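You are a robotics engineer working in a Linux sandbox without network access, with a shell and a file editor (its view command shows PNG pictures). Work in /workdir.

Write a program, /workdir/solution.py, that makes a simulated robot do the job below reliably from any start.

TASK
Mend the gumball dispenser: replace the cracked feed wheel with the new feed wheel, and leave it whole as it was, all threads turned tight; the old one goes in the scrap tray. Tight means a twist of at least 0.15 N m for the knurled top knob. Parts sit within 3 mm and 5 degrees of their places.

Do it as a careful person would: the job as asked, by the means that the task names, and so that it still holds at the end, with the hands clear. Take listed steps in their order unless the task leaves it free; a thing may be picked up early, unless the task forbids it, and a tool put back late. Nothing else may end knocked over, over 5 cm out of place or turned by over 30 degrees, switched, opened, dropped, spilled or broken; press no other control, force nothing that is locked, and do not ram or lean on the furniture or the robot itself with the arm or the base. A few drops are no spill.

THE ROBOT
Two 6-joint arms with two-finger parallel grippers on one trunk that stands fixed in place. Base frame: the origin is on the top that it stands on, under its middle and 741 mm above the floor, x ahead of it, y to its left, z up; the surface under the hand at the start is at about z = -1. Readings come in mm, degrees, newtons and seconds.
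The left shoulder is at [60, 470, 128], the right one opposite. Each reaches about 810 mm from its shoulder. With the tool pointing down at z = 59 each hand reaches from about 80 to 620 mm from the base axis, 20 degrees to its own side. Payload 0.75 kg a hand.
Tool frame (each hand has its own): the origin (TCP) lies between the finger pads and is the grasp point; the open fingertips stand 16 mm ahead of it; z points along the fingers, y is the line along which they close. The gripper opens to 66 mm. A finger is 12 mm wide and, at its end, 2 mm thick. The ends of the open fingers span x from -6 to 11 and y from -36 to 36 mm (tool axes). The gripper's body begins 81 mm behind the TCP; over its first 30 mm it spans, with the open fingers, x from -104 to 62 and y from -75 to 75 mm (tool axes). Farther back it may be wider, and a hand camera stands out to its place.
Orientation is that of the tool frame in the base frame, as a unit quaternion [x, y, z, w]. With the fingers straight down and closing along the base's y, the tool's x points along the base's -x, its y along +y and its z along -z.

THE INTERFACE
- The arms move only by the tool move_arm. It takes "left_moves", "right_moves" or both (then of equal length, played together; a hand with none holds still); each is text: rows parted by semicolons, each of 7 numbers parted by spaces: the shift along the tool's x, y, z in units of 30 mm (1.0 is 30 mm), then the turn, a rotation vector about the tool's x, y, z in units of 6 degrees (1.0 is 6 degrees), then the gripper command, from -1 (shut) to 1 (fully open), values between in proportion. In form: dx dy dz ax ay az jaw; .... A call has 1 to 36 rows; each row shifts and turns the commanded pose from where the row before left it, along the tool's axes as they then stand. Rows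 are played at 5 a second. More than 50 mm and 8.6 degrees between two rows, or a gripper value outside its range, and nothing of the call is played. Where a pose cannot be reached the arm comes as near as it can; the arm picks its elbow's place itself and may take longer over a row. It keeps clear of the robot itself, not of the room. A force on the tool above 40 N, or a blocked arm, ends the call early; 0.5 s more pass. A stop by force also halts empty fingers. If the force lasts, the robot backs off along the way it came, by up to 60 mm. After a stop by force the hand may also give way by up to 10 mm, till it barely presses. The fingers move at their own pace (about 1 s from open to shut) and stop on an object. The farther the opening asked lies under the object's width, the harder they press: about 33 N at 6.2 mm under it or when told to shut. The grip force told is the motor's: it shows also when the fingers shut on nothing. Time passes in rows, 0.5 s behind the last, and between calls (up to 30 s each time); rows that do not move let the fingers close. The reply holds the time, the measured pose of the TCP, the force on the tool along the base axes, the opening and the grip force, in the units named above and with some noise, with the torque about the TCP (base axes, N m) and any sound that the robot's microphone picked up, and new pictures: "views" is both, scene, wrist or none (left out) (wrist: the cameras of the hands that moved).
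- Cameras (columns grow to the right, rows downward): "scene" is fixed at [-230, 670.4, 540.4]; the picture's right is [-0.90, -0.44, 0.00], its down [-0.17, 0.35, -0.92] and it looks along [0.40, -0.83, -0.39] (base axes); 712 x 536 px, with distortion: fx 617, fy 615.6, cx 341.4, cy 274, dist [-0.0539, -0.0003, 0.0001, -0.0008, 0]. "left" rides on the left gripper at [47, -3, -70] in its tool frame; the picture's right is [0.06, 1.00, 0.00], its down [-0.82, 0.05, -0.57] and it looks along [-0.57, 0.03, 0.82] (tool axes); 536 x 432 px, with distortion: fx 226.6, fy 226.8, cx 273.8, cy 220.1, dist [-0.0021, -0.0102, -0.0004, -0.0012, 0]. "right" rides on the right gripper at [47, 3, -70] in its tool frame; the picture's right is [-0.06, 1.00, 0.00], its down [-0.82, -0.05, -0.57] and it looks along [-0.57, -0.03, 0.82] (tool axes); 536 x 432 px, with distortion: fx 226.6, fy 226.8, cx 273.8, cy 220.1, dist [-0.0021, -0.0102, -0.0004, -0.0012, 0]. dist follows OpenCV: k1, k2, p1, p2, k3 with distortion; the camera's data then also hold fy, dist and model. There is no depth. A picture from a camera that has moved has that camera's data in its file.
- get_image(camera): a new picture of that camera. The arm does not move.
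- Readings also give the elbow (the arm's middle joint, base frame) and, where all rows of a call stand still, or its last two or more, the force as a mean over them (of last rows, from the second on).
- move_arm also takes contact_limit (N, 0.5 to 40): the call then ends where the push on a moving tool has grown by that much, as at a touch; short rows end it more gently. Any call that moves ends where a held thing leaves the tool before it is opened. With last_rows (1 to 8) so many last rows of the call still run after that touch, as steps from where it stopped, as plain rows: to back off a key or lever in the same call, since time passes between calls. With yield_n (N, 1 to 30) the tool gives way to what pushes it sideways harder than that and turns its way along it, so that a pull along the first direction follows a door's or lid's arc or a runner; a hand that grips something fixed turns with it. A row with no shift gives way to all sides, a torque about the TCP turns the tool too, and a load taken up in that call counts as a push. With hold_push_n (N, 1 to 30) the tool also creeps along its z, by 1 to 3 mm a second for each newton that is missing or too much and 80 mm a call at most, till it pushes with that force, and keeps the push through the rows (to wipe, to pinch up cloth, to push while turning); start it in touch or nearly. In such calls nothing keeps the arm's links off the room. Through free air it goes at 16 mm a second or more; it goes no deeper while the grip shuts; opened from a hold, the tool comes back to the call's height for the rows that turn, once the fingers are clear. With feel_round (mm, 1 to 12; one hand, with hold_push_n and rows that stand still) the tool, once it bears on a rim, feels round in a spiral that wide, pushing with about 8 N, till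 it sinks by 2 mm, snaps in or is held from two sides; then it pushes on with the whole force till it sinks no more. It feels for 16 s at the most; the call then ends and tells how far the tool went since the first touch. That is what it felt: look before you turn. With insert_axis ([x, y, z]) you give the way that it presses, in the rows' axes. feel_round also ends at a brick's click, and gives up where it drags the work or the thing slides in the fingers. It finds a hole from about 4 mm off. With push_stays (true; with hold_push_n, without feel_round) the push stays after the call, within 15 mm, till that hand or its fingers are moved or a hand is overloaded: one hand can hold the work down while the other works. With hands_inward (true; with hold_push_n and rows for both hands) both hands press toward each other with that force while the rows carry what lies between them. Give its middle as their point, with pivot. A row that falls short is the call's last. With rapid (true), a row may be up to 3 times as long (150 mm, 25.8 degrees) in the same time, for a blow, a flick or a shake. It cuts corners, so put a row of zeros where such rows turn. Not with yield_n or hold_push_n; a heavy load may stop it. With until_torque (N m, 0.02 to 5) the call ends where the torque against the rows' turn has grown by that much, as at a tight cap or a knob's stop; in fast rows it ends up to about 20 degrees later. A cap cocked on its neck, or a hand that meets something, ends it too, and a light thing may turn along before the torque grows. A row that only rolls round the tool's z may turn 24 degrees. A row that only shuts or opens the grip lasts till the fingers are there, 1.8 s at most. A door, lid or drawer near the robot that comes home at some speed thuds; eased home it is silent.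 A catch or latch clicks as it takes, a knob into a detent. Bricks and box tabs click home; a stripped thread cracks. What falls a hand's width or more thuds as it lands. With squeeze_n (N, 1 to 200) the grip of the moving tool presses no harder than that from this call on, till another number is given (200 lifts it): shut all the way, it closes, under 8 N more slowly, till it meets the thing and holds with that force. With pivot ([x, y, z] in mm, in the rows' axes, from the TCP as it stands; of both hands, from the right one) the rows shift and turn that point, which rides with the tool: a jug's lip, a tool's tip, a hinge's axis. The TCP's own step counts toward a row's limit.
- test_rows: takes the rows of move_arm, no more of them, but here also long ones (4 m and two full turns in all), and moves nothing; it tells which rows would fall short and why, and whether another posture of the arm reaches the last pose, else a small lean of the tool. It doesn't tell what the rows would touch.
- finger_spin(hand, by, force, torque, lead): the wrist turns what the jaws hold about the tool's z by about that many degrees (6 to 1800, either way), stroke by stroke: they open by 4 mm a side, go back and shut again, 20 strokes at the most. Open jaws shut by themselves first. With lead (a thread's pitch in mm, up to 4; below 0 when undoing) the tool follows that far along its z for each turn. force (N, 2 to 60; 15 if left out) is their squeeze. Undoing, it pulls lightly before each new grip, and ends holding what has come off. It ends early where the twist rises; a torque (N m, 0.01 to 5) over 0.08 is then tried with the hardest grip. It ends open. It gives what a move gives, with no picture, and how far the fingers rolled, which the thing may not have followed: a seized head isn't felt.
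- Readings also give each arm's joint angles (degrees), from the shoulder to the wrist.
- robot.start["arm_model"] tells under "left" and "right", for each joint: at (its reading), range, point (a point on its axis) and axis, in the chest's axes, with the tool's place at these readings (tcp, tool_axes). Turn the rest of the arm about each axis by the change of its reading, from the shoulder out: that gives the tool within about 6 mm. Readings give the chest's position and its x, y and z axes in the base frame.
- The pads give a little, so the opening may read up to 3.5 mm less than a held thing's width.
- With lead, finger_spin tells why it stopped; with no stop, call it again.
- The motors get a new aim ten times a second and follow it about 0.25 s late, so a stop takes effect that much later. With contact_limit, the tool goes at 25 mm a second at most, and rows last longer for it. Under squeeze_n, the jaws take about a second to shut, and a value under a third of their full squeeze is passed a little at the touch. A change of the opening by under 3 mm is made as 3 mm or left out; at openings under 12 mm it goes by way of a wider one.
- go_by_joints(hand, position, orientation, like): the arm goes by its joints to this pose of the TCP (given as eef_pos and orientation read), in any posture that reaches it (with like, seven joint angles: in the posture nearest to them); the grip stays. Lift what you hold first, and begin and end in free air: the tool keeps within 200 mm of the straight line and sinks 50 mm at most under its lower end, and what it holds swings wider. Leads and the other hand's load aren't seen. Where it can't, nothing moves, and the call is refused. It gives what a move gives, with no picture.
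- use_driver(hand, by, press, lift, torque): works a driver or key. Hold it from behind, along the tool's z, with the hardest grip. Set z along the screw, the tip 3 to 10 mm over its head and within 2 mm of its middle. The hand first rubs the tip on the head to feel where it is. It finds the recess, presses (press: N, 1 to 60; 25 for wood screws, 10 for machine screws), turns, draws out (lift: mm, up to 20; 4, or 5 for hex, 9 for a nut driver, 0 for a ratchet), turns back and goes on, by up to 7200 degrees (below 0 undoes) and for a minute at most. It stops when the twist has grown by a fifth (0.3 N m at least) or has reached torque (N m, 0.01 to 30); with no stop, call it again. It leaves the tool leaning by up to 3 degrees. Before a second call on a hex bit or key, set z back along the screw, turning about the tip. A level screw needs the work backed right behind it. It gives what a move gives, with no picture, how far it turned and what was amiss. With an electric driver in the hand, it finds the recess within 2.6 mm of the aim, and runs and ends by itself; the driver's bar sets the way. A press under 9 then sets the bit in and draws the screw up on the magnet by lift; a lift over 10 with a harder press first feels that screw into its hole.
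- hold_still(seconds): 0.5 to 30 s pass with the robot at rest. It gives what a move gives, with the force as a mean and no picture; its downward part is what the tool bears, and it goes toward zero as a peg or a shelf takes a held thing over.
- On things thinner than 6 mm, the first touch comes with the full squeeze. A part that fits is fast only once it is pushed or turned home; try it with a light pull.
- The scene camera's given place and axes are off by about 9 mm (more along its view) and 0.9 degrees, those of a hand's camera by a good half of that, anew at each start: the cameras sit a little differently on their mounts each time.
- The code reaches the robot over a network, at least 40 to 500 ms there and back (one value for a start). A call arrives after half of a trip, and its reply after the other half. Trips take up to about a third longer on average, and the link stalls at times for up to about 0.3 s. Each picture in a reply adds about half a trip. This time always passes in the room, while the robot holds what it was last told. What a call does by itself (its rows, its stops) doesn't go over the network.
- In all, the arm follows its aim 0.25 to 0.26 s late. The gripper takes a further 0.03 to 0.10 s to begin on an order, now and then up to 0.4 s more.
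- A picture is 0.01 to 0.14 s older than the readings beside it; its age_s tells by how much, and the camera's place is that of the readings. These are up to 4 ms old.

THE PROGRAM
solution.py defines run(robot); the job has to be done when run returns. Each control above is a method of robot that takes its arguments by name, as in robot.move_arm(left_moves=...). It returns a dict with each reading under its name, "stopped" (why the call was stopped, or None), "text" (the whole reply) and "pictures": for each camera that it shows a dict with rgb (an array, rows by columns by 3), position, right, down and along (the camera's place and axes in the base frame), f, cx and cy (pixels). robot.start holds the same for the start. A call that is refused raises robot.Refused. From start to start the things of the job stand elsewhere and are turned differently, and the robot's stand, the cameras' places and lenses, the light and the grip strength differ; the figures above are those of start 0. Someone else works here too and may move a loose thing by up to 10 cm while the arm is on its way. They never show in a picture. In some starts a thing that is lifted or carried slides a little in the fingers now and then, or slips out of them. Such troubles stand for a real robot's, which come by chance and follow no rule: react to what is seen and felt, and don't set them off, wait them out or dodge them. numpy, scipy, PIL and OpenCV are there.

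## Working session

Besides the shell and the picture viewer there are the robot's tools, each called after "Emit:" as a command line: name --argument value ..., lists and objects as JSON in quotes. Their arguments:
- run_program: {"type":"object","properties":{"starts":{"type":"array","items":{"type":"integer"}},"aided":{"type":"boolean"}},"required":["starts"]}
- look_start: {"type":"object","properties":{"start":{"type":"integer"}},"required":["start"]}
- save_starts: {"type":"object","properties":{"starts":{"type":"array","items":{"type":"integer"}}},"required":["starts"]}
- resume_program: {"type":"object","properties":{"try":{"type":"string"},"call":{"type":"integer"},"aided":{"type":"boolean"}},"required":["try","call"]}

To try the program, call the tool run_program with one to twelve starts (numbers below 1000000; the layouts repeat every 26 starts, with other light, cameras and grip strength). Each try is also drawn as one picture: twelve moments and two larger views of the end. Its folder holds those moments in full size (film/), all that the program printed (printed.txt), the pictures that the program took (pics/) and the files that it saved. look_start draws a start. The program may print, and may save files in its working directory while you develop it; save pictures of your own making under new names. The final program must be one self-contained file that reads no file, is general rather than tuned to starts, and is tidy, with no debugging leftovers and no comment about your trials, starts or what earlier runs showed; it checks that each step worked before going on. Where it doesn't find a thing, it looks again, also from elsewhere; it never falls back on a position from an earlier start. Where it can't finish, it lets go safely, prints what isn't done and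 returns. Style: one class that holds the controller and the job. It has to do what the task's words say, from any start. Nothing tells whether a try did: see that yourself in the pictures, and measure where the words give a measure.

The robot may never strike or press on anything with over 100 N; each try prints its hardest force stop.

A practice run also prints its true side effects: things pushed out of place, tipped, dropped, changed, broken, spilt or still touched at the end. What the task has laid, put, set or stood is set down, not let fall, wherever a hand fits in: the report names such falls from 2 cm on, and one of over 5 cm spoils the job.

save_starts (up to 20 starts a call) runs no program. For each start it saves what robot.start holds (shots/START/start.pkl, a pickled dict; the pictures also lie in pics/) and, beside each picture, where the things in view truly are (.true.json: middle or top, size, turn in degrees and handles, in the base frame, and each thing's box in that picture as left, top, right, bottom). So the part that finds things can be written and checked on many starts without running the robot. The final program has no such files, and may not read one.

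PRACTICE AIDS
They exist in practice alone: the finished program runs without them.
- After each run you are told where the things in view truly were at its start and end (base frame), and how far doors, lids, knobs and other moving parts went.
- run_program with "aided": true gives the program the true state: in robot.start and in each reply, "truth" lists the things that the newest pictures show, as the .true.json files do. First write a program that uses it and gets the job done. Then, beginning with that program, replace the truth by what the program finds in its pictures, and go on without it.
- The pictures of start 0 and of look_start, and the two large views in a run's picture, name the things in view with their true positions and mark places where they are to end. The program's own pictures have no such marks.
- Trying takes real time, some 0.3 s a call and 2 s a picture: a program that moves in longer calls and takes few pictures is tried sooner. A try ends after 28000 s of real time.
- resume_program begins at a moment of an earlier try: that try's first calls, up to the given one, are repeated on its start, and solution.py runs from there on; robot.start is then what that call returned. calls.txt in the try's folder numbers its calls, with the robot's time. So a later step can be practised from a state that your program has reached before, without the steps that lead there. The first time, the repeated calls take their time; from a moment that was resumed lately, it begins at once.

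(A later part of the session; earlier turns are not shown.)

```bash
cd /workdir && cat src/6arm.py && cat src/1kin.py
```

```text
# Poses from which a hand surveys the table, given for the right one:
# bearing from the shoulder, distance, and the tool's azimuth, tilt and roll.
SURVEY = [(5, 240, 5, 0, 0), (35, 220, 35, 0, 0), (65, 160, 65, 0, 0), (95, 150, 95, 0, 0), (85, 290, 85, 5, 45),
          (75, 370, 35, 40, 0), (60, 390, 60, 55, 0), (42, 370, 85, 48, 0), (60, 350, 60, 25, 0),
          (55, 340, 55, 5, -50), (40, 380, 70, 15, 0), (25, 300, 85, 20, 0)]
SURVEY_HEIGHT = 325
# Balls that cover the gripper, fingertips first: x, y, z in the tool frame, and radius.
HAND_BALLS = [(2, -20, 0, 17), (2, 20, 0, 17), (0, -25, -50, 26), (0, 25, -50, 26), (-10, -50, -105, 28),
              (-10, 50, -105, 28), (42, 0, -90, 22), (-95, 0, -117, 28), (-55, 0, -125, 25), (0, 0, -150, 38)]
# Upright cylinders that cover the mast's foot and the arms' bases: x, y, radius, height.
ROBOT_BLOCKS = [(0, 0, 54, 60), (0, 0, 35, 115), (60, 470, 78, 170), (60, -470, 78, 170),
                (-60, 470, 85, 85), (-60, -470, 85, 85)]
MAST_LEAN = np.array([-0.35, 0, 0])
# What covers the table and is no part of the job is taken for a card this high that leans away.
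WALL_HEIGHT, WALL_LEAN = 275, np.array([0.25, 0, 0])
HOVER = 70  # how far behind a grasp the tool stands to look
# Where to try next when a part does not find its way in.
PECKS = np.vstack([np.zeros(3), 1.6 * heading(np.array([0, 180, 90, 270])), 3 * heading(np.arange(30, 360, 60))])
TOUCH = 9  # an upward force (N) that is more than the joints' friction
TRIES = 4
SURE, FAINT = 0.4, 0.25  # the least scores at which a shape counts as found, and as still where it is expected


def survey_pose(hand, toward, distance, azimuth, tilt, roll):
    mirror = -SIDE[hand]
    return (SHOULDER[hand] * [1, 1, 0] + distance * heading(mirror * toward) + SURVEY_HEIGHT * UP,
            tool_axes(mirror * azimuth, tilt, mirror * roll))


def row_text(shift, spin, opening):
    return " ".join(f"{value:.6f}" for value in (*shift / 30, *spin / 6, opening / 33 - 1))


class Mishap(Exception):
    """A step went wrong and may be tried again."""


class GumballRepair:
    """The controller of the two arms and the job."""

    def __init__(self, robot):
        self.robot = robot
        self.reading = robot.start
        self.arms = {hand: SimpleNamespace(calibration=np.zeros(12), shift=np.zeros(3), nominal=None, opening=66.0)
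                     for hand in HANDS}
        self.worker = None  # the hand that is at work
        self.held = None  # the part in it, and its pose in the tool frame
        self.things = {}  # where each thing was last seen: the place of its foot, and its yaw
        self.stack = ["cracked wheel", "plate", "globe", "lid", "knob"]
        self.free_thread = 0  # how far the knob can be turned before it bears on the lid
        self.survey_offsets = itertools.cycle([0, -6, 3, -3])
        self.table = 0.0
        self.floor_gap = self.wall_gap = None  # maps of the distance to what isn't bare table
        for hand in HANDS:
            self.anchor(hand)

    # ------------------------------------------------------------------------------ arm control

    def joints(self, hand):
        return read_joints(self.reading, hand) + self.arms[hand].calibration[:6]

    def pose(self, hand):
        place, axes = forward(hand, self.joints(hand))
        return place + self.arms[hand].shift, axes

    def angles_for(self, hand, place, axes):
        return inverse(hand, place - self.arms[hand].shift, axes)

    def aim_for(self, hand, q):
        """The pose to ask for so that the soft joints end at q, against friction, weight and the wanted push."""
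        arm = self.arms[hand]
        lift = slopes(lambda angles: np.mean(arm_points(hand, angles)[1:3], axis=0), q)[1][2]
        lead = arm.bias + arm.way * DEAD_BAND + lift * (SAG - np.degrees(arm.push / 1000) / STIFFNESS)
        return forward(hand, q - arm.calibration[:6] + lead)

    def anchor(self, hand):
        """Rows build on the robot's own aim, which drifts, and isn't known at the start or after a stop: set it."""
        arm = self.arms[hand]
        arm.goal, arm.way, arm.bias, arm.push = self.joints(hand), np.zeros(6), np.zeros(6), 0
        place, axes = arm.aim = self.aim_for(hand, arm.goal)
        with suppress(self.robot.Refused):
            self.reading = self.robot.go_by_joints(hand=hand, position=place.tolist(),
                                                   orientation=Rotation.from_matrix(axes).as_quat().tolist(),
                                                   like=list(self.reading[hand + "_joint angles"]))

    def send(self, rows, **options):
        try:
            self.reading = self.robot.move_arm(**{hand + "_moves": ";".join(rows[hand]) for hand in rows}, **options)
            trouble = self.reading["stopped"] or "out of reach" in self.reading["text"] and "out of reach"
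        except self.robot.Refused as refusal:
            trouble = repr(refusal)
        if trouble:
            for hand in rows:
                self.anchor(hand)
            raise Mishap(f"the arm stopped short: {trouble}")

    def rows_for(self, hand, path):
        arm, rows = self.arms[hand], []
        for q in path:
            arm.way = np.where(np.abs(q - arm.goal) > 0.02, np.sign(q - arm.goal), arm.way)
            arm.goal = q
            place, axes = self.aim_for(hand, q)
            rows.append(row_text((place - arm.aim[0]) @ arm.aim[1], turn_vector(arm.aim[1].T @ axes), arm.opening))
            arm.aim = place, axes
        return rows

    def play(self, paths, free=True, **options):
        """Play joint paths of equal length. In free air, each joint's lag is learnt on the way."""
        for first in range(0, len(next(iter(paths.values()))), 36):
            before = {hand: self.arms[hand].goal for hand in paths}
            self.send({hand: self.rows_for(hand, path[first:first + 36]) for hand, path in paths.items()}, **options)
            for hand in paths:
                arm = self.arms[hand]
                arm.bias += LEARNING * free * (np.abs(arm.goal - before[hand]) > 0.02) * (arm.goal - self.joints(hand))

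    def swing(self, goals):
        count = max(len(swing_path(hand, self.arms[hand].goal, goal)) for hand, goal in goals.items())
        self.play({hand: swing_path(hand, self.arms[hand].goal, goal, count) for hand, goal in goals.items()})

    def line(self, hand, place, axes, step=12.0, **options):
        """Move the tool straight, by `step` a row."""
        arm = self.arms[hand]
        self.play({hand: line_path(hand, arm.goal, place - arm.shift, axes, step)}, **options)

    def settle(self, hand, place, axes, level, height, tries=10):
        """Nudge the joints till the tool is at a pose, sparing those that stick and jump."""
        arm = self.arms[hand]
        bias_limits = arm.bias - 0.3 - DEAD_BAND / 2, arm.bias + 0.3 + DEAD_BAND / 2

        def misses(q):
            at, turned = forward(hand, q)
            return np.r_[(at + arm.shift - place) / [level, level, height], turn_vector(turned @ axes.T) / 0.9]

        for _ in range(tries):
            q = self.joints(hand)
            miss, jacobian = slopes(misses, q)
            if max(np.hypot(*miss[:2]), abs(miss[2]), np.linalg.norm(miss[3:])) < 1:
                return True
            for moving in ([0, 3, 4, 5], [0, 2, 3, 4, 5], [0, 1, 2, 3, 4, 5]):
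                change = np.zeros(6)
                change[moving] = -np.linalg.lstsq(jacobian[:, moving], miss, rcond=None)[0]
                if np.linalg.norm(miss + jacobian @ change) < 0.75:
                    break
            nudged = np.abs(change) > 0.03
            target = np.where(nudged, q + change, arm.goal)
            arm.goal = np.where(nudged, q, arm.goal)
            self.play({hand: [target]})
            arm.bias = np.clip(arm.bias, *bias_limits)
        return False

    def lower(self, hand, place, axes, slack):
        """Lower the tool till it is held up or `slack` under a place; gives its height over that place."""
        step = 0.9 + 0.0054 * apart(place, SHOULDER[hand])  # the farther out, the softer the arm
        height = self.pose(hand)[0][2] - place[2]
        reached, aim = [np.inf, height], place
        while reached[-1] > -slack:
            height -= step
            self.line(hand, aim + height * UP, axes, free=False)
            miss = self.pose(hand)[0] - place
            reached.append(miss[2])
            lag, push = (reached[-1] - height) / step, self.reading[hand + "_wrist_force"][2]
            if reached[-3] - reached[-1] < 0.7 * step and lag > (1.4 if push > TOUCH else 4):
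                self.line(hand, aim + (reached[-1] - step / 2) * UP, axes, free=False)
                break
            if reached[-2] - reached[-1] > step / 2:
                aim = place + np.clip(aim - place - miss * [0.4, 0.4, 0], -1.5, 1.5)
        return reached[-1]

    def press(self, hand, push):
        """Bear straight down with a force on what the hand grips."""
        arm = self.arms[hand]
        arm.goal, arm.push = self.joints(hand), push
        arm.way = np.array([0, 1, 1, 0, 0, 0]) * bool(push)
        arm.bias = np.zeros(6)
        self.play({hand: [arm.goal]})

    def roll(self, hand, angle, step=20.0):
        """Turn the last joint alone to an angle; gives the twist that it is left with."""
        arm = self.arms[hand]
        change = angle - arm.goal[5]
        count = int(abs(change) / step) + 1
        self.send({hand: [row_text(np.zeros(3), change / count * UP, arm.opening)] * count})
        arm.aim, arm.goal = (arm.aim[0], arm.aim[1] @ about_z(change)), np.r_[arm.goal[:5], angle]
        return -read_pose(self.reading, hand)[1][:, 2] @ self.reading[hand + "_torque"]

    def rest(self, hands, **options):
        self.send({hand: [row_text(np.zeros(3), np.zeros(3), self.arms[hand].opening)] for hand in hands}, **options)

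    def set_opening(self, hand, opening):
        self.arms[hand].opening = opening
        self.rest([hand])

    # ----------------------------------------------------------------------------------- seeing

    def snap(self, hands):
        self.rest(hands, views="wrist")
        return {hand: SimpleNamespace(picture=self.reading["pictures"][hand], q=read_joints(self.reading, hand),
                                      width=self.reading[hand + "_width"]) for hand in hands}

    def view_of(self, hand, shot, load=None):
        arm = self.arms[hand]
        place, axes = hand_camera(hand, shot.q, arm.nominal, arm.calibration)
        mount = camera_mount(arm.nominal, arm.calibration)
        hidden = finger_mask(shot.picture, mount, shot.width)
        if load:
            hidden |= shape_mask(SHAPES[PARTS[load.name].shape], shot.picture, mount, load.place, load.axes)
        return make_view(shot.picture, (place + arm.shift, axes), hidden, 2 if load and load.name == "globe" else 1)

    def look(self, hand, past_load=True):
        return self.view_of(hand, self.snap([hand])[hand], past_load and self.held)

    def calibrate_hand(self, hand, shots):
        arm, mounts = self.arms[hand], []
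        for shot in shots:
            (place, axes), camera = forward(hand, shot.q), told_camera(shot.picture)
            mounts.append(np.r_[(camera[0] - place) @ axes, turn_vector(axes.T @ camera[1])])
        mount = np.mean(mounts, axis=0)
        arm.nominal = mount[:3], turn(mount[3:])
        calibration, agreeing = calibrate(hand, shots, arm.nominal, *find_fingers([s.picture for s in shots]))
        if agreeing < 200:
            raise Mishap(f"the {hand} hand's camera could not be calibrated")
        arm.goal = arm.goal + (calibration - arm.calibration)[:6]
        arm.calibration, arm.shift = calibration, np.zeros(3)

    def survey(self):
        """Pictures of the table from both hands, from other places each time."""
        shots, offset = [], next(self.survey_offsets)
        for toward, *stop in SURVEY:
            self.swing({hand: self.angles_for(hand, *survey_pose(hand, toward + offset, *stop)) for hand in HANDS})
            shots.append(self.snap(HANDS))
        return {hand: [pair[hand] for pair in shots] for hand in HANDS}
"""Mend the gumball dispenser: take it apart, swap the feed wheel, and build it up again.

Lengths are in mm, angles in degrees, and places in the robot's base frame.
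"""
import itertools
from contextlib import suppress
from dataclasses import dataclass, replace
from types import SimpleNamespace

import cv2
import numpy as np
from scipy import ndimage, signal
from scipy.spatial.transform import Rotation

# ---------------------------------------------------------------------------------- kinematics

HANDS = ("left", "right")
SIDE = {"left": 1, "right": -1}
SHOULDER = {hand: np.array([60.0, 470.0 * SIDE[hand], 128.1]) for hand in HANDS}
UPPER_ARM, UPPER_ARM_CRANK, FOREARM, WRIST_TO_TCP = 305.85, 11.227, 300.0, 199.75
JOINT_LOW = np.array([-170, -70, 17, -100, 14, -168])
JOINT_HIGH = np.array([170, 66, 160, 100, 123, 168])
DEAD_BAND = np.array([0.1, 0.79, 0.38, 0.14, 0.17, 0.12])  # how far friction keeps a joint behind its aim
SAG = np.array([0, 0.155, 0.069, 0.4, 0.057, 0])  # how far it sags, for each mm that a degree of it lifts the hand
STIFFNESS = np.array([0.75, 4.6, 4.0, 1.4, 0.65, 0.18])  # N m for each degree that it lags
LEARNING = np.array([0.6, 0.5, 0.4, 0.3, 0.3, 0.3])  # the share of its miss that is made up for in the next move
UP = np.array([0.0, 0.0, 1.0])


def turn(vector):
    """Rotation matrix of a rotation vector."""
    return cv2.Rodrigues(np.radians(np.asarray(vector, float)))[0]


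def turn_vector(matrix):
    return Rotation.from_matrix(matrix).as_rotvec(degrees=True)


def about(axis, angle):
    """Rotation matrices for any array of angles."""
    cross, angle = np.cross(np.eye(3), axis), np.radians(angle)[..., None, None]
    return np.eye(3) + np.sin(angle) * cross + (1 - np.cos(angle)) * (cross @ cross)


def about_y(angle):
    return about([0, 1, 0], angle)


def about_z(angle):
    return about([0, 0, 1], angle)


def unit(vector):
    return vector / np.linalg.norm(vector, axis=-1, keepdims=True)


def wrap(angle, period=360):
    return (angle + period / 2) % period - period / 2


def bearing(vector):
    return np.degrees(np.arctan2(vector[..., 1], vector[..., 0]))


def heading(azimuth):
    return about_z(azimuth)[..., 0]


def lean(axes):
    """Angle between the z of these axes and the upright."""
    return np.degrees(np.arccos(np.clip(axes[..., 2, 2], -1, 1)))


def apart(a, b):
    """Level distance between places."""
    return np.linalg.norm(np.asarray(a)[..., :2] - np.asarray(b)[..., :2], axis=-1)


def tool_axes(azimuth, tilt, roll=0):
    """Axes of a tool that points down, then is raised by `tilt` toward `azimuth`."""
    return about_z(azimuth) @ about_y(180 - tilt) @ about_z(roll)


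def swung(hand, place, angle):
    """A place turned about an arm's waist."""
    return SHOULDER[hand] + about_z(angle) @ (place - SHOULDER[hand])


def arm_points(hand, q):
    """Elbow, wrist, TCP and tool axes at the joint angles q."""
    q = np.moveaxis(q, -1, 0)
    waist = about_z(q[0])
    forearm = waist @ about_y(q[1] + q[2])
    axes = forearm @ about_z(q[3]) @ about_y(q[4]) @ about_z(q[5])
    elbow = SHOULDER[hand] + UPPER_ARM * (waist @ about_y(q[1] + UPPER_ARM_CRANK))[..., 2]
    wrist = elbow + FOREARM * forearm[..., 2]
    return elbow, wrist, wrist + WRIST_TO_TCP * axes[..., 2], axes


def forward(hand, q):
    return arm_points(hand, q)[2:]


def inverse(hand, place, axes):
    """Joint angles for a tool pose; beyond reach, those of the stretched arm."""
    wrist = place - WRIST_TO_TCP * axes[..., 2] - SHOULDER[hand]
    span = np.linalg.norm(wrist, axis=-1)
    slope = np.degrees(np.arccos(wrist[..., 2] / span))
    lift, bend = (np.degrees(np.arccos(np.clip((a * a + span * span - b * b) / (2 * a * span), -1, 1)))
                  for a, b in ((UPPER_ARM, FOREARM), (FOREARM, UPPER_ARM)))
    waist, shoulder = bearing(wrist), slope - lift - UPPER_ARM_CRANK
    rest = about_y(-slope - bend) @ about_z(-waist) @ axes
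    return np.stack([waist, shoulder, slope + bend - shoulder, bearing(rest[..., 2]), lean(rest),
                     bearing(rest[..., 2, :] * [-1, 1, 0])], axis=-1)


def joint_margin(q):
    return np.minimum(q - JOINT_LOW, JOINT_HIGH - q).min(axis=-1)


def within_reach(hand, place, axes):
    """These tool axes, leant no more than the arm needs to reach the place."""
    angles = np.array(sorted(range(-25, 50), key=abs))
    leant = about(np.cross(heading(bearing(place - SHOULDER[hand])), UP), angles) @ axes
    return leant[np.minimum(joint_margin(inverse(hand, place, leant)), 3).argmax()]


def swing_path(hand, start, goal, count=0):
    """An eased path in joint space, in steps that fit a row."""
    places, axes = forward(hand, np.linspace(start, goal, 9))
    longest = max(np.linalg.norm(places[1:] - places[:-1], axis=1).max() / 26,
                  np.linalg.norm(turn_vector(axes[1:] @ axes[:-1].transpose(0, 2, 1)), axis=1).max() / 5.5)
    count = max(count, int(8 * longest * np.pi / 2) + 2)
    return start + (goal - start) * np.sin(np.linspace(0, np.pi / 2, count + 1)[1:, None]) ** 2


def line_path(hand, start, place, axes, step):
    """The joint angles along a straight way of the tool."""
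    start_place, start_axes = forward(hand, start)
    shift, spin = place - start_place, turn_vector(axes @ start_axes.T)
    shares = np.linspace(0, 1, int(max(np.linalg.norm(shift) / step, np.linalg.norm(spin) / 5)) + 2)[1:, None]
    return inverse(hand, start_place + shares * shift, np.array([turn(part) for part in shares * spin]) @ start_axes)


def slopes(function, x, step=1e-3):
    """A vector function's value and its Jacobian."""
    value = function(x)
    return value, np.stack([(function(x + step * e) - value) / step for e in np.eye(len(x))], axis=1)


def read_pose(reading, hand):
    return np.array(reading[hand + "_eef_pos"]), Rotation.from_quat(reading[hand + "_orientation"]).as_matrix()


def read_joints(reading, hand):
    """The motors' angles, sharpened with the finer reading of the TCP's place."""
    mirror = -SIDE[hand]
    q = np.delete(reading[hand + "_joint angles"], 2) * [mirror, 1, 1, mirror, 1, mirror]
    place, jacobian = slopes(lambda angles: forward(hand, angles)[0], q)
    miss = np.array(reading[hand + "_eef_pos"]) - place
    return q + jacobian.T @ np.linalg.solve(jacobian @ jacobian.T + 12 * np.eye(3), miss)
```

```bash
cd /workdir && cat src/3vis.py && cat dev/tools.py dev/dbg.py dev/e12.py dev/ed.py dev/sum.py
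```

```text
# ------------------------------------------------------------------- fitting shapes to pictures


@dataclass
class Shape:
    """A turned part, told by radius and height over its foot."""
    section: np.ndarray  # its opaque cross-section
    rings: list  # (r, z) edges, the plainest first
    walls: list = ()  # (r, z0, z1) upright cylinders
    holes: list = ()  # (distance, bearing, r, z) off-centre circles
    bars: list = ()  # (r, x0, x1, y, z) level cylinders
    ball: tuple = ()  # (r, z of its middle, z0, z1)
    openings: list = ()  # (r, z) of the rims within which one can see through it
    sides: tuple = (0, 0)  # half lengths of straight pieces that make the rings rounded rectangles
    period: int = 0  # the turn after which it looks the same, or 0 if it is round

    def body(self):
        return replace(self, holes=(), bars=(), period=self.period * any(self.sides))

    def marks(self):
        """Its holes and its bars as shapes of their own."""
        return [Shape(self.section, [], **{kind: getattr(self, kind)}) for kind in ("holes", "bars") if getattr(self, kind)]


def solid(*outlines):
    """A cross-section at four cells to the mm, from polygons of (r, z)."""
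    section = np.zeros((1200, 320), np.uint8)
    for polygon in outlines:
        cv2.fillPoly(section, [np.round((np.array(polygon) + [0, 20]) * 4).astype(np.int32)], 1)
    return cv2.erode(section, np.ones((3, 3))) > 0


def circle(middle, radius, first=(1, 0, 0), second=(0, 1, 0)):
    angle = np.linspace(0, 2 * np.pi, int(12 + 2.2 * radius), endpoint=False)[:, None]
    return (middle + radius * (np.cos(angle) * first + np.sin(angle) * second),
            np.cos(angle) * second - np.sin(angle) * first)


def ring(shape, radius, z):
    points, along = circle(z * UP, radius)
    edges = [(points + np.sign(points + 1e-6) * [*shape.sides, 0], along)]
    for axis, side in itertools.product((0, 1), (-1, 1)):
        ticks = np.arange(-shape.sides[axis], shape.sides[axis], 2.5)[:, None] * np.eye(3)[axis]
        out = side * (shape.sides[1 - axis] + radius) * np.eye(3)[1 - axis]
        edges.append((z * UP + out + ticks, np.tile(np.eye(3)[axis], (len(ticks), 1))))
    return tuple(map(np.vstack, zip(*edges)))


def flanks(start, end, radius, eye):
    """The two edges that a cylinder shows."""
    length, along = np.linalg.norm(end - start), unit(end - start)
    toward = eye - start - along * (along @ (eye - start))
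    share = min(radius / np.linalg.norm(toward), 1)
    line = start + np.linspace(1, length - 1, min(30, int(length / 1.3)))[:, None] * along
    sideways = np.sqrt(1 - share ** 2) * np.cross(along, unit(toward))
    return [(line + radius * (share * unit(toward) + side * sideways), np.tile(along, (len(line), 1)))
            for side in (-1, 1)]


def outline(shape, eye):
    """Points and directions of the edges that show from `eye`, all in the part's frame."""
    edges = [ring(shape, r, z) for r, z in shape.rings]
    edges += [circle(far * heading(angle) + z * UP, r) for far, angle, r, z in shape.holes]
    for r, low, high in shape.walls:
        edges += flanks(low * UP, high * UP, r, eye)
    for r, near, far, y, z in shape.bars:
        edges += flanks(np.array([near, y, z]), np.array([far, y, z]), r, eye)
    if shape.ball:
        r, z, low, high = shape.ball
        toward = eye - z * UP
        share, level = r * r / (toward @ toward), unit(np.cross(toward, UP))
        if share < 1:
            points, along = circle(z * UP + share * toward, r * np.sqrt(1 - share), level, np.cross(level, unit(toward)))
            keep = (points[:, 2] > low) & (points[:, 2] < high)
            edges.append((points[keep], along[keep]))
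    points, along = map(np.vstack, zip(*edges))
    ray = points[:, None] + unit(eye - points)[:, None] * (np.linspace(0.8, 11, 60) ** 2)[:, None]
    hidden = shape.section[np.clip((ray[..., 2] + 20) * 4 + 0.5, 0, 1199).astype(int),
                           np.minimum(np.hypot(ray[..., 0], ray[..., 1]) * 4 + 0.5, 319).astype(int)].any(axis=1)
    return points[~hidden], along[~hidden]


def shape_mask(shape, picture, camera, place, axes):
    """The pixels that a shape hides."""
    def pixels(points):
        return project(picture, camera, place + points @ axes.T).astype(np.int32)

    mask = np.zeros(picture["rgb"].shape[:2], np.uint8)
    cv2.fillConvexPoly(mask, cv2.convexHull(pixels(outline(shape, (camera[0] - place) @ axes)[0])), 1)
    openings = [pixels(ring(shape, r, z)[0]) for r, z in shape.openings]
    for opening in openings:
        cv2.fillPoly(mask, [opening], 0)
    return ndimage.binary_dilation(cv2.polylines(mask, openings, True, 1, 5), iterations=5)


def edge_grain(image):
    """Direction of the edges as a doubled angle, of length near 1 where they are clear."""
    dx, dy = (cv2.Sobel(image, -1, *order, scale=1 / 8) for order in ((1, 0), (0, 1)))
    xx, yy, xy = (dx * dx).sum(axis=2), (dy * dy).sum(axis=2), (dx * dy).sum(axis=2)
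    return np.dstack([xx - yy, 2 * xy]) / (xx + yy + 40)[..., None]


def make_view(picture, camera, blocked, contrast=1):
    """A picture with its camera, its usable pixels and the direction of its edges."""
    image = cv2.GaussianBlur(picture["rgb"].astype(np.float32), (0, 0), 0.7) * contrast
    usable = np.pad(~blocked[3:-3, 3:-3], 3).astype(np.float32)
    return SimpleNamespace(picture=picture, camera=camera, image=image, usable=usable,
                           grain=edge_grain(image) * usable[..., None])


def seen_edges(shape, view, place, axes):
    """The shape's visible edge points (part frame), their pixels, and their normals in the picture."""
    points, along = outline(shape, (view.camera[0] - place) @ axes)
    pixels = project(view.picture, view.camera, place + points @ axes.T)
    along = project(view.picture, view.camera, place + (points + 0.1 * along) @ axes.T) - pixels
    return points, pixels, unit(along[:, ::-1] * [1, -1] + 1e-9)


def edge_scores(shape, views, place, axes, shifts=np.zeros((1, 3)), least_points=1):
    """How well (up to 1) the pictures show the shape's edges, for each shift of its place."""
    total, count, wanted = 0, 0, 0
    for view in views:
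        points, _, normal = seen_edges(shape, view, place, axes)
        pixels = project(view.picture, view.camera, place + points @ axes.T + shifts[:, None])
        doubled = np.c_[normal[:, 0] ** 2 - normal[:, 1] ** 2, 2 * normal[:, 0] * normal[:, 1]]
        total = total + (sample(view.grain, pixels) * doubled).sum(axis=(1, 2))
        count = count + sample(view.usable, pixels).sum(axis=1)
        wanted += len(points)
    return total / np.maximum(count, 0.3 * wanted + least_points)


def grid(*spans):
    """All shifts for per-axis (reach, step)."""
    ticks = [np.arange(-round(reach / step), round(reach / step) + 1) * step for reach, step in spans]
    return np.stack(np.meshgrid(*ticks, indexing="ij"), -1).reshape(-1, len(spans)).astype(float)


def edge_offsets(view, pixels, normal, reach):
    """Distance along each normal to the likeliest edge, and a weight for it."""
    steps = np.arange(-reach - 1.5, reach + 1.6, 0.5)
    line = pixels[:, None] + normal[:, None] * steps[:, None]
    sideways = (normal[:, ::-1] * [1, -1])[:, None]
    colours = sum(sample(view.image, line + k * sideways) for k in (-1, 0, 1)) / 3
    light = colours ** 2 / (2 * colours.mean(axis=(1, 2), keepdims=True) + 1)  # blur is even in linear light
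    change, steps = np.linalg.norm(light[:, 2:] - light[:, :-2], axis=2), steps[2:-2]
    before, here, after = change[:, :-2], change[:, 1:-1], change[:, 2:]
    merit = (here >= before) * (here > after) * here / (here + 12) * np.exp(-(steps / reach) ** 2)
    best = (np.arange(len(pixels)), merit.argmax(axis=1))
    before, here, after = before[best], here[best], after[best]
    offset = steps[best[1]] + 0.25 * (before - after) / np.minimum(before - 2 * here + after, -1e-6)
    usable = sample(view.usable, line).min(axis=1) > 0.5
    return np.clip(offset, -reach, reach), usable * (merit[best] > 0) * here ** 2 / (here ** 2 + 60)


def fit(shape, views, place, axes, spread, reaches=(5, 4, 3, 2, 2, 1.5, 1.5)):
    """Pull a pose onto the pictures' edges. `spread`: how far each shift and turn may be off."""
    def posed(change):
        return place + change[:3], turn(change[3:]) @ axes

    shape = replace(shape, bars=())  # their glints would mislead
    change, stiffness = np.zeros(6), np.diag(1 / np.maximum(spread, 1e-4))
    for reach in reaches:
        rows, wanted = [stiffness], [-stiffness @ change]
        for view in views:
            points, pixels, normal = seen_edges(shape, view, *posed(change))
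            offset, weight = edge_offsets(view, pixels, normal, reach)
            weight = weight / (1 + (offset / (0.5 * reach)) ** 2)

            def across(trial):
                at, turned = posed(trial)
                return (project(view.picture, view.camera, at + points @ turned.T) * normal).sum(axis=1)

            rows.append(slopes(across, change)[1] * weight[:, None])
            wanted.append(offset * weight)
        change = change + np.linalg.lstsq(np.vstack(rows), np.concatenate(wanted), rcond=None)[0]
    return posed(change)


def refine(shape, views, place, axes, spread, play=180):
    """Fit a shape's body, then turn it by up to `play` till its marks show; gives the pose with its score."""
    place, axes = fit(shape.body(), views, place, axes, spread)
    if shape.holes:
        angles = grid((min(play, shape.period / 2), 2))[:, 0]
        votes = [sum(edge_scores(marks, views, place, turned, least_points=15)[0] for marks in shape.marks())
                 for turned in axes @ about_z(angles)]
        axes = axes @ about_z(angles[np.argmax(votes * (1 + 0.2 * np.exp(-(angles / 6) ** 2)))])
        place, axes = fit(shape, views, place, axes, spread, reaches=(4, 3, 2, 1.5, 1.5))
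    return SimpleNamespace(place=place, axes=axes, score=edge_scores(shape, views, place, axes)[0])


def best_of(matches):
    return max(matches, key=lambda found: found.score)


def match(shape, views, place, axes, reach=9.0, rise=2.0):
    """The best upright pose of a shape near a guess."""
    shifts = grid((reach, 1.5), (reach, 1.5), (rise, 2))
    scores = edge_scores(shape.body(), views, place, axes, shifts)
    picks = {scores.argmax(), (scores - np.linalg.norm(shifts, axis=1) / 20).argmax()}
    return best_of(refine(shape, views, place + shifts[pick], axes, [9, 9, max(rise, 0.3), 0, 0, 5]) for pick in picks)


# ------------------------------------------------------------------------- the table seen from above

CELL = 2.0
PLAN = np.stack(np.meshgrid(np.arange(-160, 680, CELL), np.arange(-660, 660, CELL), [0.0], indexing="ij"), -1)[:, :, 0]


def on_plan(values, places):
    """Values of a map at places."""
    cells = np.clip((places[..., :2] - PLAN[0, 0, :2]) / CELL + 0.5, 0, np.subtract(values.shape, 1)).astype(int)
    return values[cells[..., 0], cells[..., 1]]


def plan_view(view, z):
    """A picture laid out on the level plane at height z, and the cells that it covers."""
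    coarse = project(view.picture, view.camera, PLAN[::4, ::4] + [1.5 * CELL, 1.5 * CELL, z])
    pixels = cv2.resize(coarse.astype(np.float32), PLAN.shape[1::-1])
    return cv2.remap(view.image, pixels, None, cv2.INTER_LINEAR), cv2.remap(view.usable, pixels, None, 0) > 0.5


def likely_poses(shape, views, z, allowed, count=5):
    """Upright poses at height z, within the allowed cells, where the shape's plainest ring shows best."""
    radius, height = shape.rings[0]
    grain, seen = 0, 0
    for view in views:
        image, covered = plan_view(view, z + height)
        grain = grain + edge_grain(cv2.GaussianBlur(image, (0, 0), 0.8) / 2) @ [1, 1j] * covered
        seen = seen + covered
    grain = grain / (seen + 0.25 * len(views))
    turns = about_z(np.arange(0, shape.period, 6.0) if any(shape.sides) else np.zeros(1))
    points, along = ring(shape, radius, 0)
    votes = []
    for axes in turns:
        kernel = np.zeros((101, 101), complex)
        rows, columns = np.round(50 - (points @ axes.T)[:, :2] / CELL).astype(int).T
        np.add.at(kernel, (rows, columns), ((along @ axes.T)[:, :2] @ [1, 1j]) ** 2)
        votes.append(signal.fftconvolve(grain, kernel, "same").real * allowed)
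    best, poses = np.max(votes, axis=0), []
    for _ in range(count):
        cell = np.unravel_index(best.argmax(), best.shape)
        poses.append((PLAN[cell] + z * UP, turns[np.argmax([vote[cell] for vote in votes])]))
        best[apart(PLAN, PLAN[cell]) < 9] = 0
    return poses


def find(shape, views, heights, allowed):
    """The best match of a shape that stands anywhere in the allowed cells."""
    shifts = grid((4, 2), (4, 2), (0, 1))
    poses = [pose for z in heights for pose in likely_poses(shape, views, z, allowed)]
    poses.sort(key=lambda pose: -edge_scores(shape.body(), views, *pose, shifts).max())
    return best_of(match(shape, views, *pose, reach=4.5) for pose in poses[:3])


def shared_grain(images, masks):
    """The cells where the masked parts of several plan views show the same fine pattern."""
    def blur(values, sigma):
        return cv2.GaussianBlur(np.asarray(values, np.float32), (0, 0), sigma)

    total, squares = 0, 0
    for image, mask in zip(images, masks):
        mask = ndimage.binary_erosion(mask, iterations=2)
        shade = np.log(image[..., 2] + 12) * mask
        pattern = (blur(shade, 1) / (blur(mask, 1) + 1e-6) - blur(shade, 4) / (blur(mask, 4) + 1e-6)) * mask
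        pattern /= np.sqrt(blur(pattern ** 2, 3) + 0.004 ** 2)
        total, squares = total + pattern, squares + pattern ** 2
    return blur(total ** 2 - squares, 4) > 2 + 0.8 * blur(squares, 4)


def bare_table(views, z):
    """The cells where several pictures agree on the table's grain and colour."""
    images, covers = zip(*(plan_view(view, z) for view in views))
    tints = [np.log(image[..., :2] + 12) - np.log(image[..., 2:] + 12) for image in images]
    flat = shared_grain(images, covers) & (apart(PLAN, [100, 0]) < 300)
    usual = np.median(np.vstack([tint[covered & flat] for tint, covered in zip(tints, covers)]), axis=0)
    masks = []
    for tint, covered in zip(tints, covers):
        strength = tint @ usual / (usual @ usual)
        off_hue = np.linalg.norm(tint - strength[..., None] * usual, axis=2)
        masks.append(covered & (abs(strength - 1.3) < 0.85) & (off_hue < 0.12))
    return shared_grain(images, masks)
import pickle,time,glob,sys
_t=''.join(open(f).read() for f in sorted(glob.glob('/workdir/src/[1-8]*.py'))); open('/tmp/all.py','w').write(_t); exec(compile(_t,'/tmp/all.py','exec'))
np.set_printoptions(precision=2, suppress=True, linewidth=170)
def overlay(shape,view,place,axes,size=520,holes=True,pad=14,box=None):
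    _,px,_=seen_edges(shape,view,place,axes); ok=sample(view.usable,px)>.5
    ins=(px>0).all(1)&(px<[536,432]).all(1); q=px[ins] if ins.any() else px
    if box is not None: q=project(view.picture,view.camera,place+np.array(box,float)@axes.T)
    c=(q.min(0)+q.max(0))/2; s=size/((q.max(0)-q.min(0)).max()+2*pad)
    M=np.array([[-s,0,size/2+s*c[0]],[0,-s,size/2+s*c[1]]])
    im=cv2.warpAffine(np.ascontiguousarray(view.picture['rgb'][:,:,::-1]),M,(size,size),flags=cv2.INTER_CUBIC)
    for p,o in zip(px@M[:,:2].T+M[:,2],ok): cv2.circle(im,tuple((p*16).astype(int)),16,(0,255,0) if o else (255,0,255),-1,cv2.LINE_AA,4)
    return im
def sheet(ims,cols,f='/tmp/m.png'):
    ims=list(ims)
    while len(ims)%cols: ims.append(ims[0]*0)
    cv2.imwrite(f,np.vstack([np.hstack(ims[i:i+cols]) for i in range(0,len(ims),cols)]))
def fit_ring(views,place,axes,r,z,shape=None,reaches=(4,3,2,2,1.5,1.5)):
    """free r,z of one ring with the axis fixed"""
    x=np.array([r,z],float)
    for reach in reaches:
        A=[];b=[]
        for v in views:
            pl,ax=getattr(v,'part',(place,axes))
            sh=SimpleNamespace(section=shape.section if shape else np.zeros((1200,320),bool),rings=[(r,z)],walls=(),holes=(),ball=None)
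            pts,_,n=seen_edges(sh,v,pl,ax)
            if not len(pts): continue
            f=lambda x: project(v.picture,v.camera,pl+np.c_[pts[:,:2]*x[0]/r,np.full(len(pts),x[1])]@ax.T)
            o,w=edge_offsets(v,f(x),n,reach); w=w/(1+(o/(.5*reach))**2)
            A.append(slopes(lambda x:(f(x)*n).sum(1),x)[1]*w[:,None]); b.append(o*w)
        x+=np.linalg.lstsq(np.vstack(A),np.concatenate(b),rcond=None)[0]
    return x
def rz_map(views,place,axes,r0,r1,z0,z1,sc=8,facing=None):
    """edge evidence of coaxial rings as a picture of (r,z)"""
    r,z=np.meshgrid(np.arange(r0,r1,.25),np.arange(z1,z0,-.25)); tot=0;cnt=0
    for v in views:
        pl,ax=getattr(v,'part',(place,axes))
        a0=bearing((v.camera[0]-pl)@ax)
        for a in (np.arange(0,360,10) if facing is None else a0+np.arange(-facing,facing+1,8)):
            P=pl+(r[...,None]*heading(a)+z[...,None]*UP)@ax.T; px=project(v.picture,v.camera,P); t=unit(project(v.picture,v.camera,P+.1*ax@heading(a+90))-px+1e-9)
            g=sample(v.grain,px); tot=tot-g[...,0]*(t[...,0]**2-t[...,1]**2)-g[...,1]*2*t[...,0]*t[...,1]; cnt=cnt+sample(v.usable,px)
    m=tot/np.maximum(cnt,1); im=cv2.cvtColor(cv2.resize((np.clip(m/m.max(),0,1)**2*255).astype(np.uint8),None,fx=sc/4,fy=sc/4),cv2.COLOR_GRAY2BGR)
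    for k in range(int(np.ceil(r0/10))*10,int(r1),10): x=int((k-r0+.125)*sc); im[::4,x]=(0,0,255); cv2.putText(im,str(k),(x+2,12),0,.4,(0,255,255))
    for k in range(int(np.ceil((z0+1)/10))*10,int(z1),10): y=int((z1-k+.125)*sc); im[y,::4]=(0,0,255); cv2.putText(im,str(k),(0,y-2),0,.4,(0,255,255))
    return im
def load(run):
    d=glob.glob('/workdir/runs/%s*'%run)[0]; e=pickle.load(open(d+'/log.pkl','rb'))
    j=GumballRepair.__new__(GumballRepair); j.arms,X=e['extra']
    return j,X,pickle.load(open(d+'/shots.pkl','rb')),e['log']
def zoom(view,place,half,size=520,gamma=1):
    c=project(view.picture,view.camera,place); s=size/2/(half*view.picture['f']/((place-view.camera[0])@view.camera[1][:,2]))
    M=np.array([[-s,0,size/2+s*c[0]],[0,-s,size/2+s*c[1]]])
    return cv2.warpAffine(np.ascontiguousarray(view.picture['rgb'][:,:,::-1]),M,(size,size),flags=cv2.INTER_CUBIC)
def fit_params(make,x0,groups,reaches=(4,3,2,2,1.5,1.5),prior=1.5):
    """groups: [views,place,axes,spread]; make(x)->shape (same point count needs small steps)"""
    x=np.array(x0,float)
    for reach in reaches:
        A=[];b=[]; n=len(x); m=n+6*len(groups)
        for gi,g in enumerate(groups):
            for v in g[0]:
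                sh=make(x); eye=(v.camera[0]-g[1])@g[2]; pts,px,nr=seen_edges(sh,v,g[1],g[2]); o,w=edge_offsets(v,px,nr,reach); w=w/(1+(o/(.5*reach))**2)
                J=np.zeros((len(pts),m))
                from scipy.spatial import cKDTree
                for k in range(n):
                    s2=make(x+1e-3*np.eye(n)[k]); s2.section=s2.section&False; p2=outline(s2,eye)[0]; d,i=cKDTree(p2).query(pts)
                    J[:,k]=((project(v.picture,v.camera,g[1]+p2[i]@g[2].T)-px)*nr).sum(1)/1e-3*(d<.01)
                J[:,n+6*gi:n+6*gi+6]=slopes(lambda c:(project(v.picture,v.camera,g[1]+c[:3]+pts@(turn(c[3:])@g[2]).T)*nr).sum(1),np.zeros(6))[1]
                A.append(J*w[:,None]); b.append(o*w)
        sp=np.r_[np.full(n,prior),np.maximum(np.concatenate([g[3] for g in groups]),1e-4)]
        A.append(np.diag(1/sp)); b.append(np.r_[(x0-x)/prior,np.zeros(m-n)])
        d=np.linalg.lstsq(np.vstack(A),np.concatenate(b),rcond=None)[0]; x+=d[:n]
        for gi,g in enumerate(groups): c=d[n+6*gi:][:6]; g[1]=g[1]+c[:3]; g[2]=turn(c[3:])@g[2]
    return x
box=lambda r0,r1,z0,z1:[(r0,z0),(r1,z0),(r1,z1),(r0,z1)]
def cached(n):
    j=GumballRepair.__new__(GumballRepair); j.arms,shots,T=pickle.load(open('/workdir/cache/%s.pkl'%n,'rb'))
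    return j,{h:[j.view_of(h,s) for s in shots[h]] for h in HANDS},T
CACHED=sorted(int(f.split('/')[-1][:-4]) for f in glob.glob('/workdir/cache/*.pkl'))
def rundir(r,s=None): return sorted(glob.glob('/workdir/runs/%03d_*'%int(r) if s is None else '/workdir/runs/%03d_start%s'%(int(r),s)))[0]
def unpack(s):
    pic=dict(s[0],rgb=cv2.imdecode(s[0]['rgb'],1)); h,w=pic['rgb'].shape[:2]
    return make_view(pic,s[1],np.unpackbits(s[2]).reshape(h,w)>0)
def seen(r,s): return pickle.load(open(rundir(r,s)+'/seen.pkl','rb'))
def log(r,s): return pickle.load(open(rundir(r,s)+'/log.pkl','rb'))['log']
def job_at(r,s,key,call,gauge=None,name=None):
    j=GumballRepair.__new__(GumballRepair); vars(j).update(pickle.load(open(rundir(r,s)+'/state_%s.pkl'%key,'rb'))); n,k,d=log(r,s)[call]; j.reading=d
    h='left' if 'left_moves' in k else 'right'
    for x in HANDS: j.arms[x].goal=d['arms'][x]['goal']
    if gauge is not None:
        _,V,p,R=seen(r,s)[gauge]; P,A=j.pose(h); j.held=SimpleNamespace(name=name,place=(p-P)@A,axes=A.T@R); j.pic=unpack(V[0]).picture
    return j,h
def shots_of(r,s,a=0,b=9999):
    L=log(r,s); out={}
    for h in HANDS:
        F=sorted(glob.glob(rundir(r,s)+'/pics/*_%s.png'%h),key=lambda f:int(f.split('/')[-1].split('_')[0]))[1:]
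        C=[(i,d) for i,(n,k,d) in enumerate(L) if h in d['pictures']]; assert len(F)==len(C),(len(F),len(C))
        out[h]=[SimpleNamespace(call=i,picture=dict(d['pictures'][h],rgb=cv2.imread(f)[:,:,::-1].copy()),q=read_joints(d,h),width=d[h+'_width']) for f,(i,d) in zip(F,C) if a<=i<b]
    return out


# ---- debug wrapper (dev only)
import pickle, sys, traceback, copy, time as _time
np.set_printoptions(precision=1, suppress=True, linewidth=170)
LOG=[]; OUT=[]; TRUTH={}; DEPTH=[0]; NPIC=[0]; SEEN=[]; JOB=[]
def fmt(x):
    if isinstance(x,(float,np.floating)): return '%.2f'%x
    if isinstance(x,np.ndarray) and x.shape==(3,3): return 'R(y%.0f l%.1f)'%(bearing(x[:,1])-90,min(lean(x),180-lean(x)))
    if isinstance(x,SimpleNamespace): return 'v%s'%getattr(x,'n','') if hasattr(x,'picture') else '{'+' '.join(k+':'+fmt(v) for k,v in vars(x).items())+'}'
    if isinstance(x,(list,tuple)): return '('+' '.join(map(fmt,x))+')'
    return str(x)
def say(*a): OUT.append('[%d] '%len(LOG)+'.'*DEPTH[0]+' '.join(map(fmt,a)))
def take_truth(rep):
    for t in rep.get('truth') or []:
        if 'centre' in t: TRUTH[t['name']]=t
class Spy:
    def __init__(s,r): s.r=r; s.start=r.start; s.Refused=r.Refused; take_truth(r.start)
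    def __getattr__(s,n):
        def f(**k):
            try: rep=getattr(s.r,n)(**k)
            except s.Refused as e: say('   !! refused',n,str(e)); raise
            take_truth(rep)
            d=dict(rep); d['pictures']={c:{a:b for a,b in p.items() if a!='rgb'} for c,p in (rep.get('pictures') or {}).items()}
            if JOB: d['arms']={h:dict(aim=a.aim,goal=a.goal.copy(),bias=a.bias.copy(),way=a.way.copy(),cal=a.calibration.copy(),shift=a.shift.copy()) for h,a in JOB[0].arms.items()}
            d['stack']=[fr.name for fr in traceback.extract_stack() if fr.name not in ('w','f')][-6:]
            LOG.append((n,k,d))
            t=[l for l in rep['text'].split('\n') if not l.startswith(('time','left_','right_','chest','taken','stops so')) and 'allow a turn' not in l]
            if t or rep['stopped']: say('   !!',n,t,rep['stopped'])
            return rep
        return f
def dump(extra=None):
    pickle.dump(dict(log=LOG,extra=extra),open('log.pkl','wb')); open('out.txt','w').write('\n'.join(OUT)+'\n'); pickle.dump(SEEN,open('seen.pkl','wb'))
def st(j,h,tag,p=None):
    r=j.reading; say(tag,'t',r['time'],j.pose(h)[0]-(0 if p is None else p),'roll',j.joints(h)[5],'lag',j.arms[h].goal[5]-j.joints(h)[5],'F',r[h+'_wrist_force'],'T',r[h+'_torque'],'w',r[h+'_width'],r[h+'_grasp_force'])
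def short(k): return k.split()[0 if 'wheel' in k else -1]
def tr(*n):
    if TRUTH: say('   truth',*[(short(k),np.array(TRUTH[k]['centre']),int(TRUTH[k]['yaw']),TRUTH[k]['tilt']) for k in TRUTH if short(k) in n])
def small(v):
    if not hasattr(v,'small'): v.small=(dict(v.picture,rgb=cv2.imencode('.jpg',v.picture['rgb'],[1,97])[1]),v.camera,np.packbits(v.usable<.5))
    return v.small
def hook(name,before=None,after=None):
    f=getattr(GumballRepair,name,None)
    if f is None: return
    def w(j,*a,**k):
        if before: before(j,*a,**k)
        n=len(LOG); DEPTH[0]+=1
        try: r=f(j,*a,**k)
        except Mishap as e:
            if not hasattr(e,'told'): e.told=1; say('XX',name,repr(e))
            raise
        finally: DEPTH[0]-=1
        if after: after(j,r,len(LOG)-n,*a,**k)
        return r
    setattr(GumballRepair,name,w)
def save_state(j,key):
    d={k:(v.astype(np.int16) if k.endswith('_gap') and v is not None else v) for k,v in vars(j).items() if k not in ('robot','reading')}
    pickle.dump(d,open('state_%s.pkl'%key,'wb')); say('=== STATE',key,'t',j.reading['time'])
_match=match
def match(shape,views,place,axes,*a,**k):
    r=_match(shape,views,place,axes,*a,**k); nm=[n for n,s in SHAPES.items() if s.section is shape.section][0]
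    if len(views)<9: SEEN.append((nm,[small(v) for v in views],r.place,r.axes)); say('match#%d'%(len(SEEN)-1),nm,len(views),'d',r.place-place,'yaw',wrap(bearing(r.axes[:,0])-bearing(axes[:,0]),shape.period or 360),'s',r.score)
    return r
LAST={}
def _looked(j,r,n,*a,**k): LAST['view']=r
def _gauged(j,r,n,h,*a,**k):
    H=j.held; p,R=j.pose(h); nm=PARTS[H.name].shape; pose=p+R@H.place,R@H.axes; SEEN.append((nm,[small(LAST['view'])],*pose))
    say('gauge#%d'%(len(SEEN)-1),H.place,'d',H.place-LAST['held'].place,turn_vector(H.axes@LAST['held'].axes.T),'lean',lean(pose[1]),'s',edge_scores(SHAPES[nm],[LAST['view']],*pose)[0],'w',j.reading[h+'_width'])
hook('look',after=_looked)
hook('gauge',lambda j,*a,**k:LAST.update(held=copy.deepcopy(j.held)),_gauged)
hook('bring',lambda j,n,t:save_state(j,n.split()[0]+'_'+t),lambda j,r,c,n,t:tr('base',n.split()[0]))
hook('unscrew',lambda j:save_state(j,'unscrew'),lambda j,r,c:tr('base','knob','lid'))
hook('tighten',lambda j:save_state(j,'tighten'),lambda j,r,c:tr('base','knob','lid'))
hook('take_stock',after=lambda j,r,n:say('stock',*[(k,j.things[k].place) for k in ('base','new wheel','tray')]))
hook('plan',after=lambda j,r,n,*a:say('plan',r))
hook('settle',after=lambda j,r,n,h,p,R,**k:(n>5 or not r) and say('settle',r,n,j.pose(h)[0]-p))
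def _lowered(j,r,n,h,p,R,*a,**k):
    A=j.arms[h]; E=np.array([forward(h,read_joints(d,h)+A.calibration[:6])[0]-forward(h,d['arms'][h]['goal'])[0] for _,_,d in LOG[len(LOG)-n:]])
    say('lower',r,n,'side',np.hypot(*E[:-2,:2].T).max() if n>2 else 0,'lag',E[:-3,2].max() if n>3 else 0,E[-4:,2],'F',[round(d[h+'_wrist_force'][2]) for _,_,d in LOG[-5:]],'end',j.pose(h)[0]-p)
hook('lower',after=_lowered)
hook('play',lambda j,paths,*a,**k:LAST.update(paths=paths))
def _travelled(j,r,n,h,*a):
    g=j.clearance(h,LAST['paths'][h])
    if g.min()<12: say('travel gaps',g[0],g.min(),g[-1],len(g))
hook('travel',after=_travelled)
for _n in ('close_in','take','put_on','put_down','locate','look_round','grip_knob','let_go'): hook(_n)
def _wound(j,r,n,h,*a):
    if n>1 or r: say('wind',r,j.free_thread,' '.join('%d'%round(100*d[h+'_torque'][2]) for _,k,d in LOG[len(LOG)-n:]),'z',j.pose(h)[0][2]-j.table,'F',j.reading[h+'_wrist_force'][2],*[int(v['yaw']) for k,v in TRUTH.items() if short(k) in('base','knob')])
hook('wind',after=_wound)
hook('leave_knob',after=lambda j,r,n,h:say('gap',r))
hook('search',lambda j,n:say('SEARCH',n),lambda j,r,c,n:(say('found',j.things[n],j.stack),tr('base',n.split()[0])))
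hook('get_clear',lambda j,n:(say('CLEAR',n),tr('base',n.split()[0])))
def begin(robot):
    j=GumballRepair(Spy(robot)); JOB.append(j)
    if STATE:
        vars(j).update(STATE)
        for h in HANDS: j.anchor(h)
    return j
def run(robot):
    j=begin(robot)
    if STATE:
        order=['stock','unscrew','knob_aside','lid_aside','globe_aside','plate_aside','cracked_tray','new_seat','plate_seat','globe_seat','lid_seat','knob_seat','tighten']
        skip=[order.index(KEY)]; att=j.attempt
        def attempt(*a):
            skip[0]-=1
            return True if skip[0]>=0 else att(*a)
        GumballRepair.attempt=lambda s,*a:attempt(*a)
    try: j.mend(); save_state(j,'end'); tr('base','new','plate','globe','lid','knob','cracked','tray')
    except Exception: say(traceback.format_exc()[-900:].replace('\n ','\n>')); save_state(j,'fail')
    finally: dump()
def sub(p,*pairs):
    p='/workdir/'+p; t=open(p).read()
    for a,b in pairs:
        assert t.count(a)==1,(p,a,t.count(a)); t=t.replace(a,b)
    open(p,'w').write(t)
def between(p,a,b,new):
    p='/workdir/'+p; t=open(p).read(); i=t.index(a); k=t.index(b,i+1) if b else len(t)
    open(p,'w').write(t[:i]+new+t[k:])
# sum.py run: one line per start from truth + troubles
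import pickle,glob,sys,re,numpy as np
w=lambda a,p=360:(a+p/2)%p-p/2
for f in sorted(glob.glob('/workdir/runs/%03d_*/log.pkl'%int(sys.argv[1])),key=lambda f:int(f.split('start')[1].split('/')[0])):
    L=pickle.load(open(f,'rb'))['log']; T={}
    for _,_,d in L: T.update({t['name']:t for t in d.get('truth') or [] if 'centre' in t})
    o=open(f.replace('log.pkl','out.txt')).read(); s=f.split('start')[1].split('/')[0]+' t%d n%d'%(L[-1][2]['time'],len(L))
    if T:
        b=T['red machine base']; s+=' wheel%+d plate%+d'%(w(T['new feed wheel']['yaw']-b['yaw'],120),w(T['brush plate']['yaw']-b['yaw']))
    print(s,'gap',*re.findall(r'gap (\S+)\n',o),'|',*[x[-40:] for x in re.findall(r'wind True (.*) z',o)])
    for l in o.split('\n'):
        if re.search('XX|SEARCH|Error|refused',l): print('    ',re.sub(r' +',' ',l)[:130])
    last={}
    for i,(n,k,d) in enumerate(L):
        for t in d.get('truth') or []:
            if 'centre' in t:
                c=np.array(t['centre']); near=min(np.linalg.norm(c-d[h+'_eef_pos']) if d[h+'_grasp_force']>3 or abs(d[h+'_width']-47)<5 else 999 for h in('left','right'))<70
                p=last.get(t['name'])
                if p and not near and not p[1] and np.linalg.norm(c-p[0])>6: print('     MOVED',i,t['name'],p[0],c,t['tilt'])
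                last[t['name']]=c,near
```

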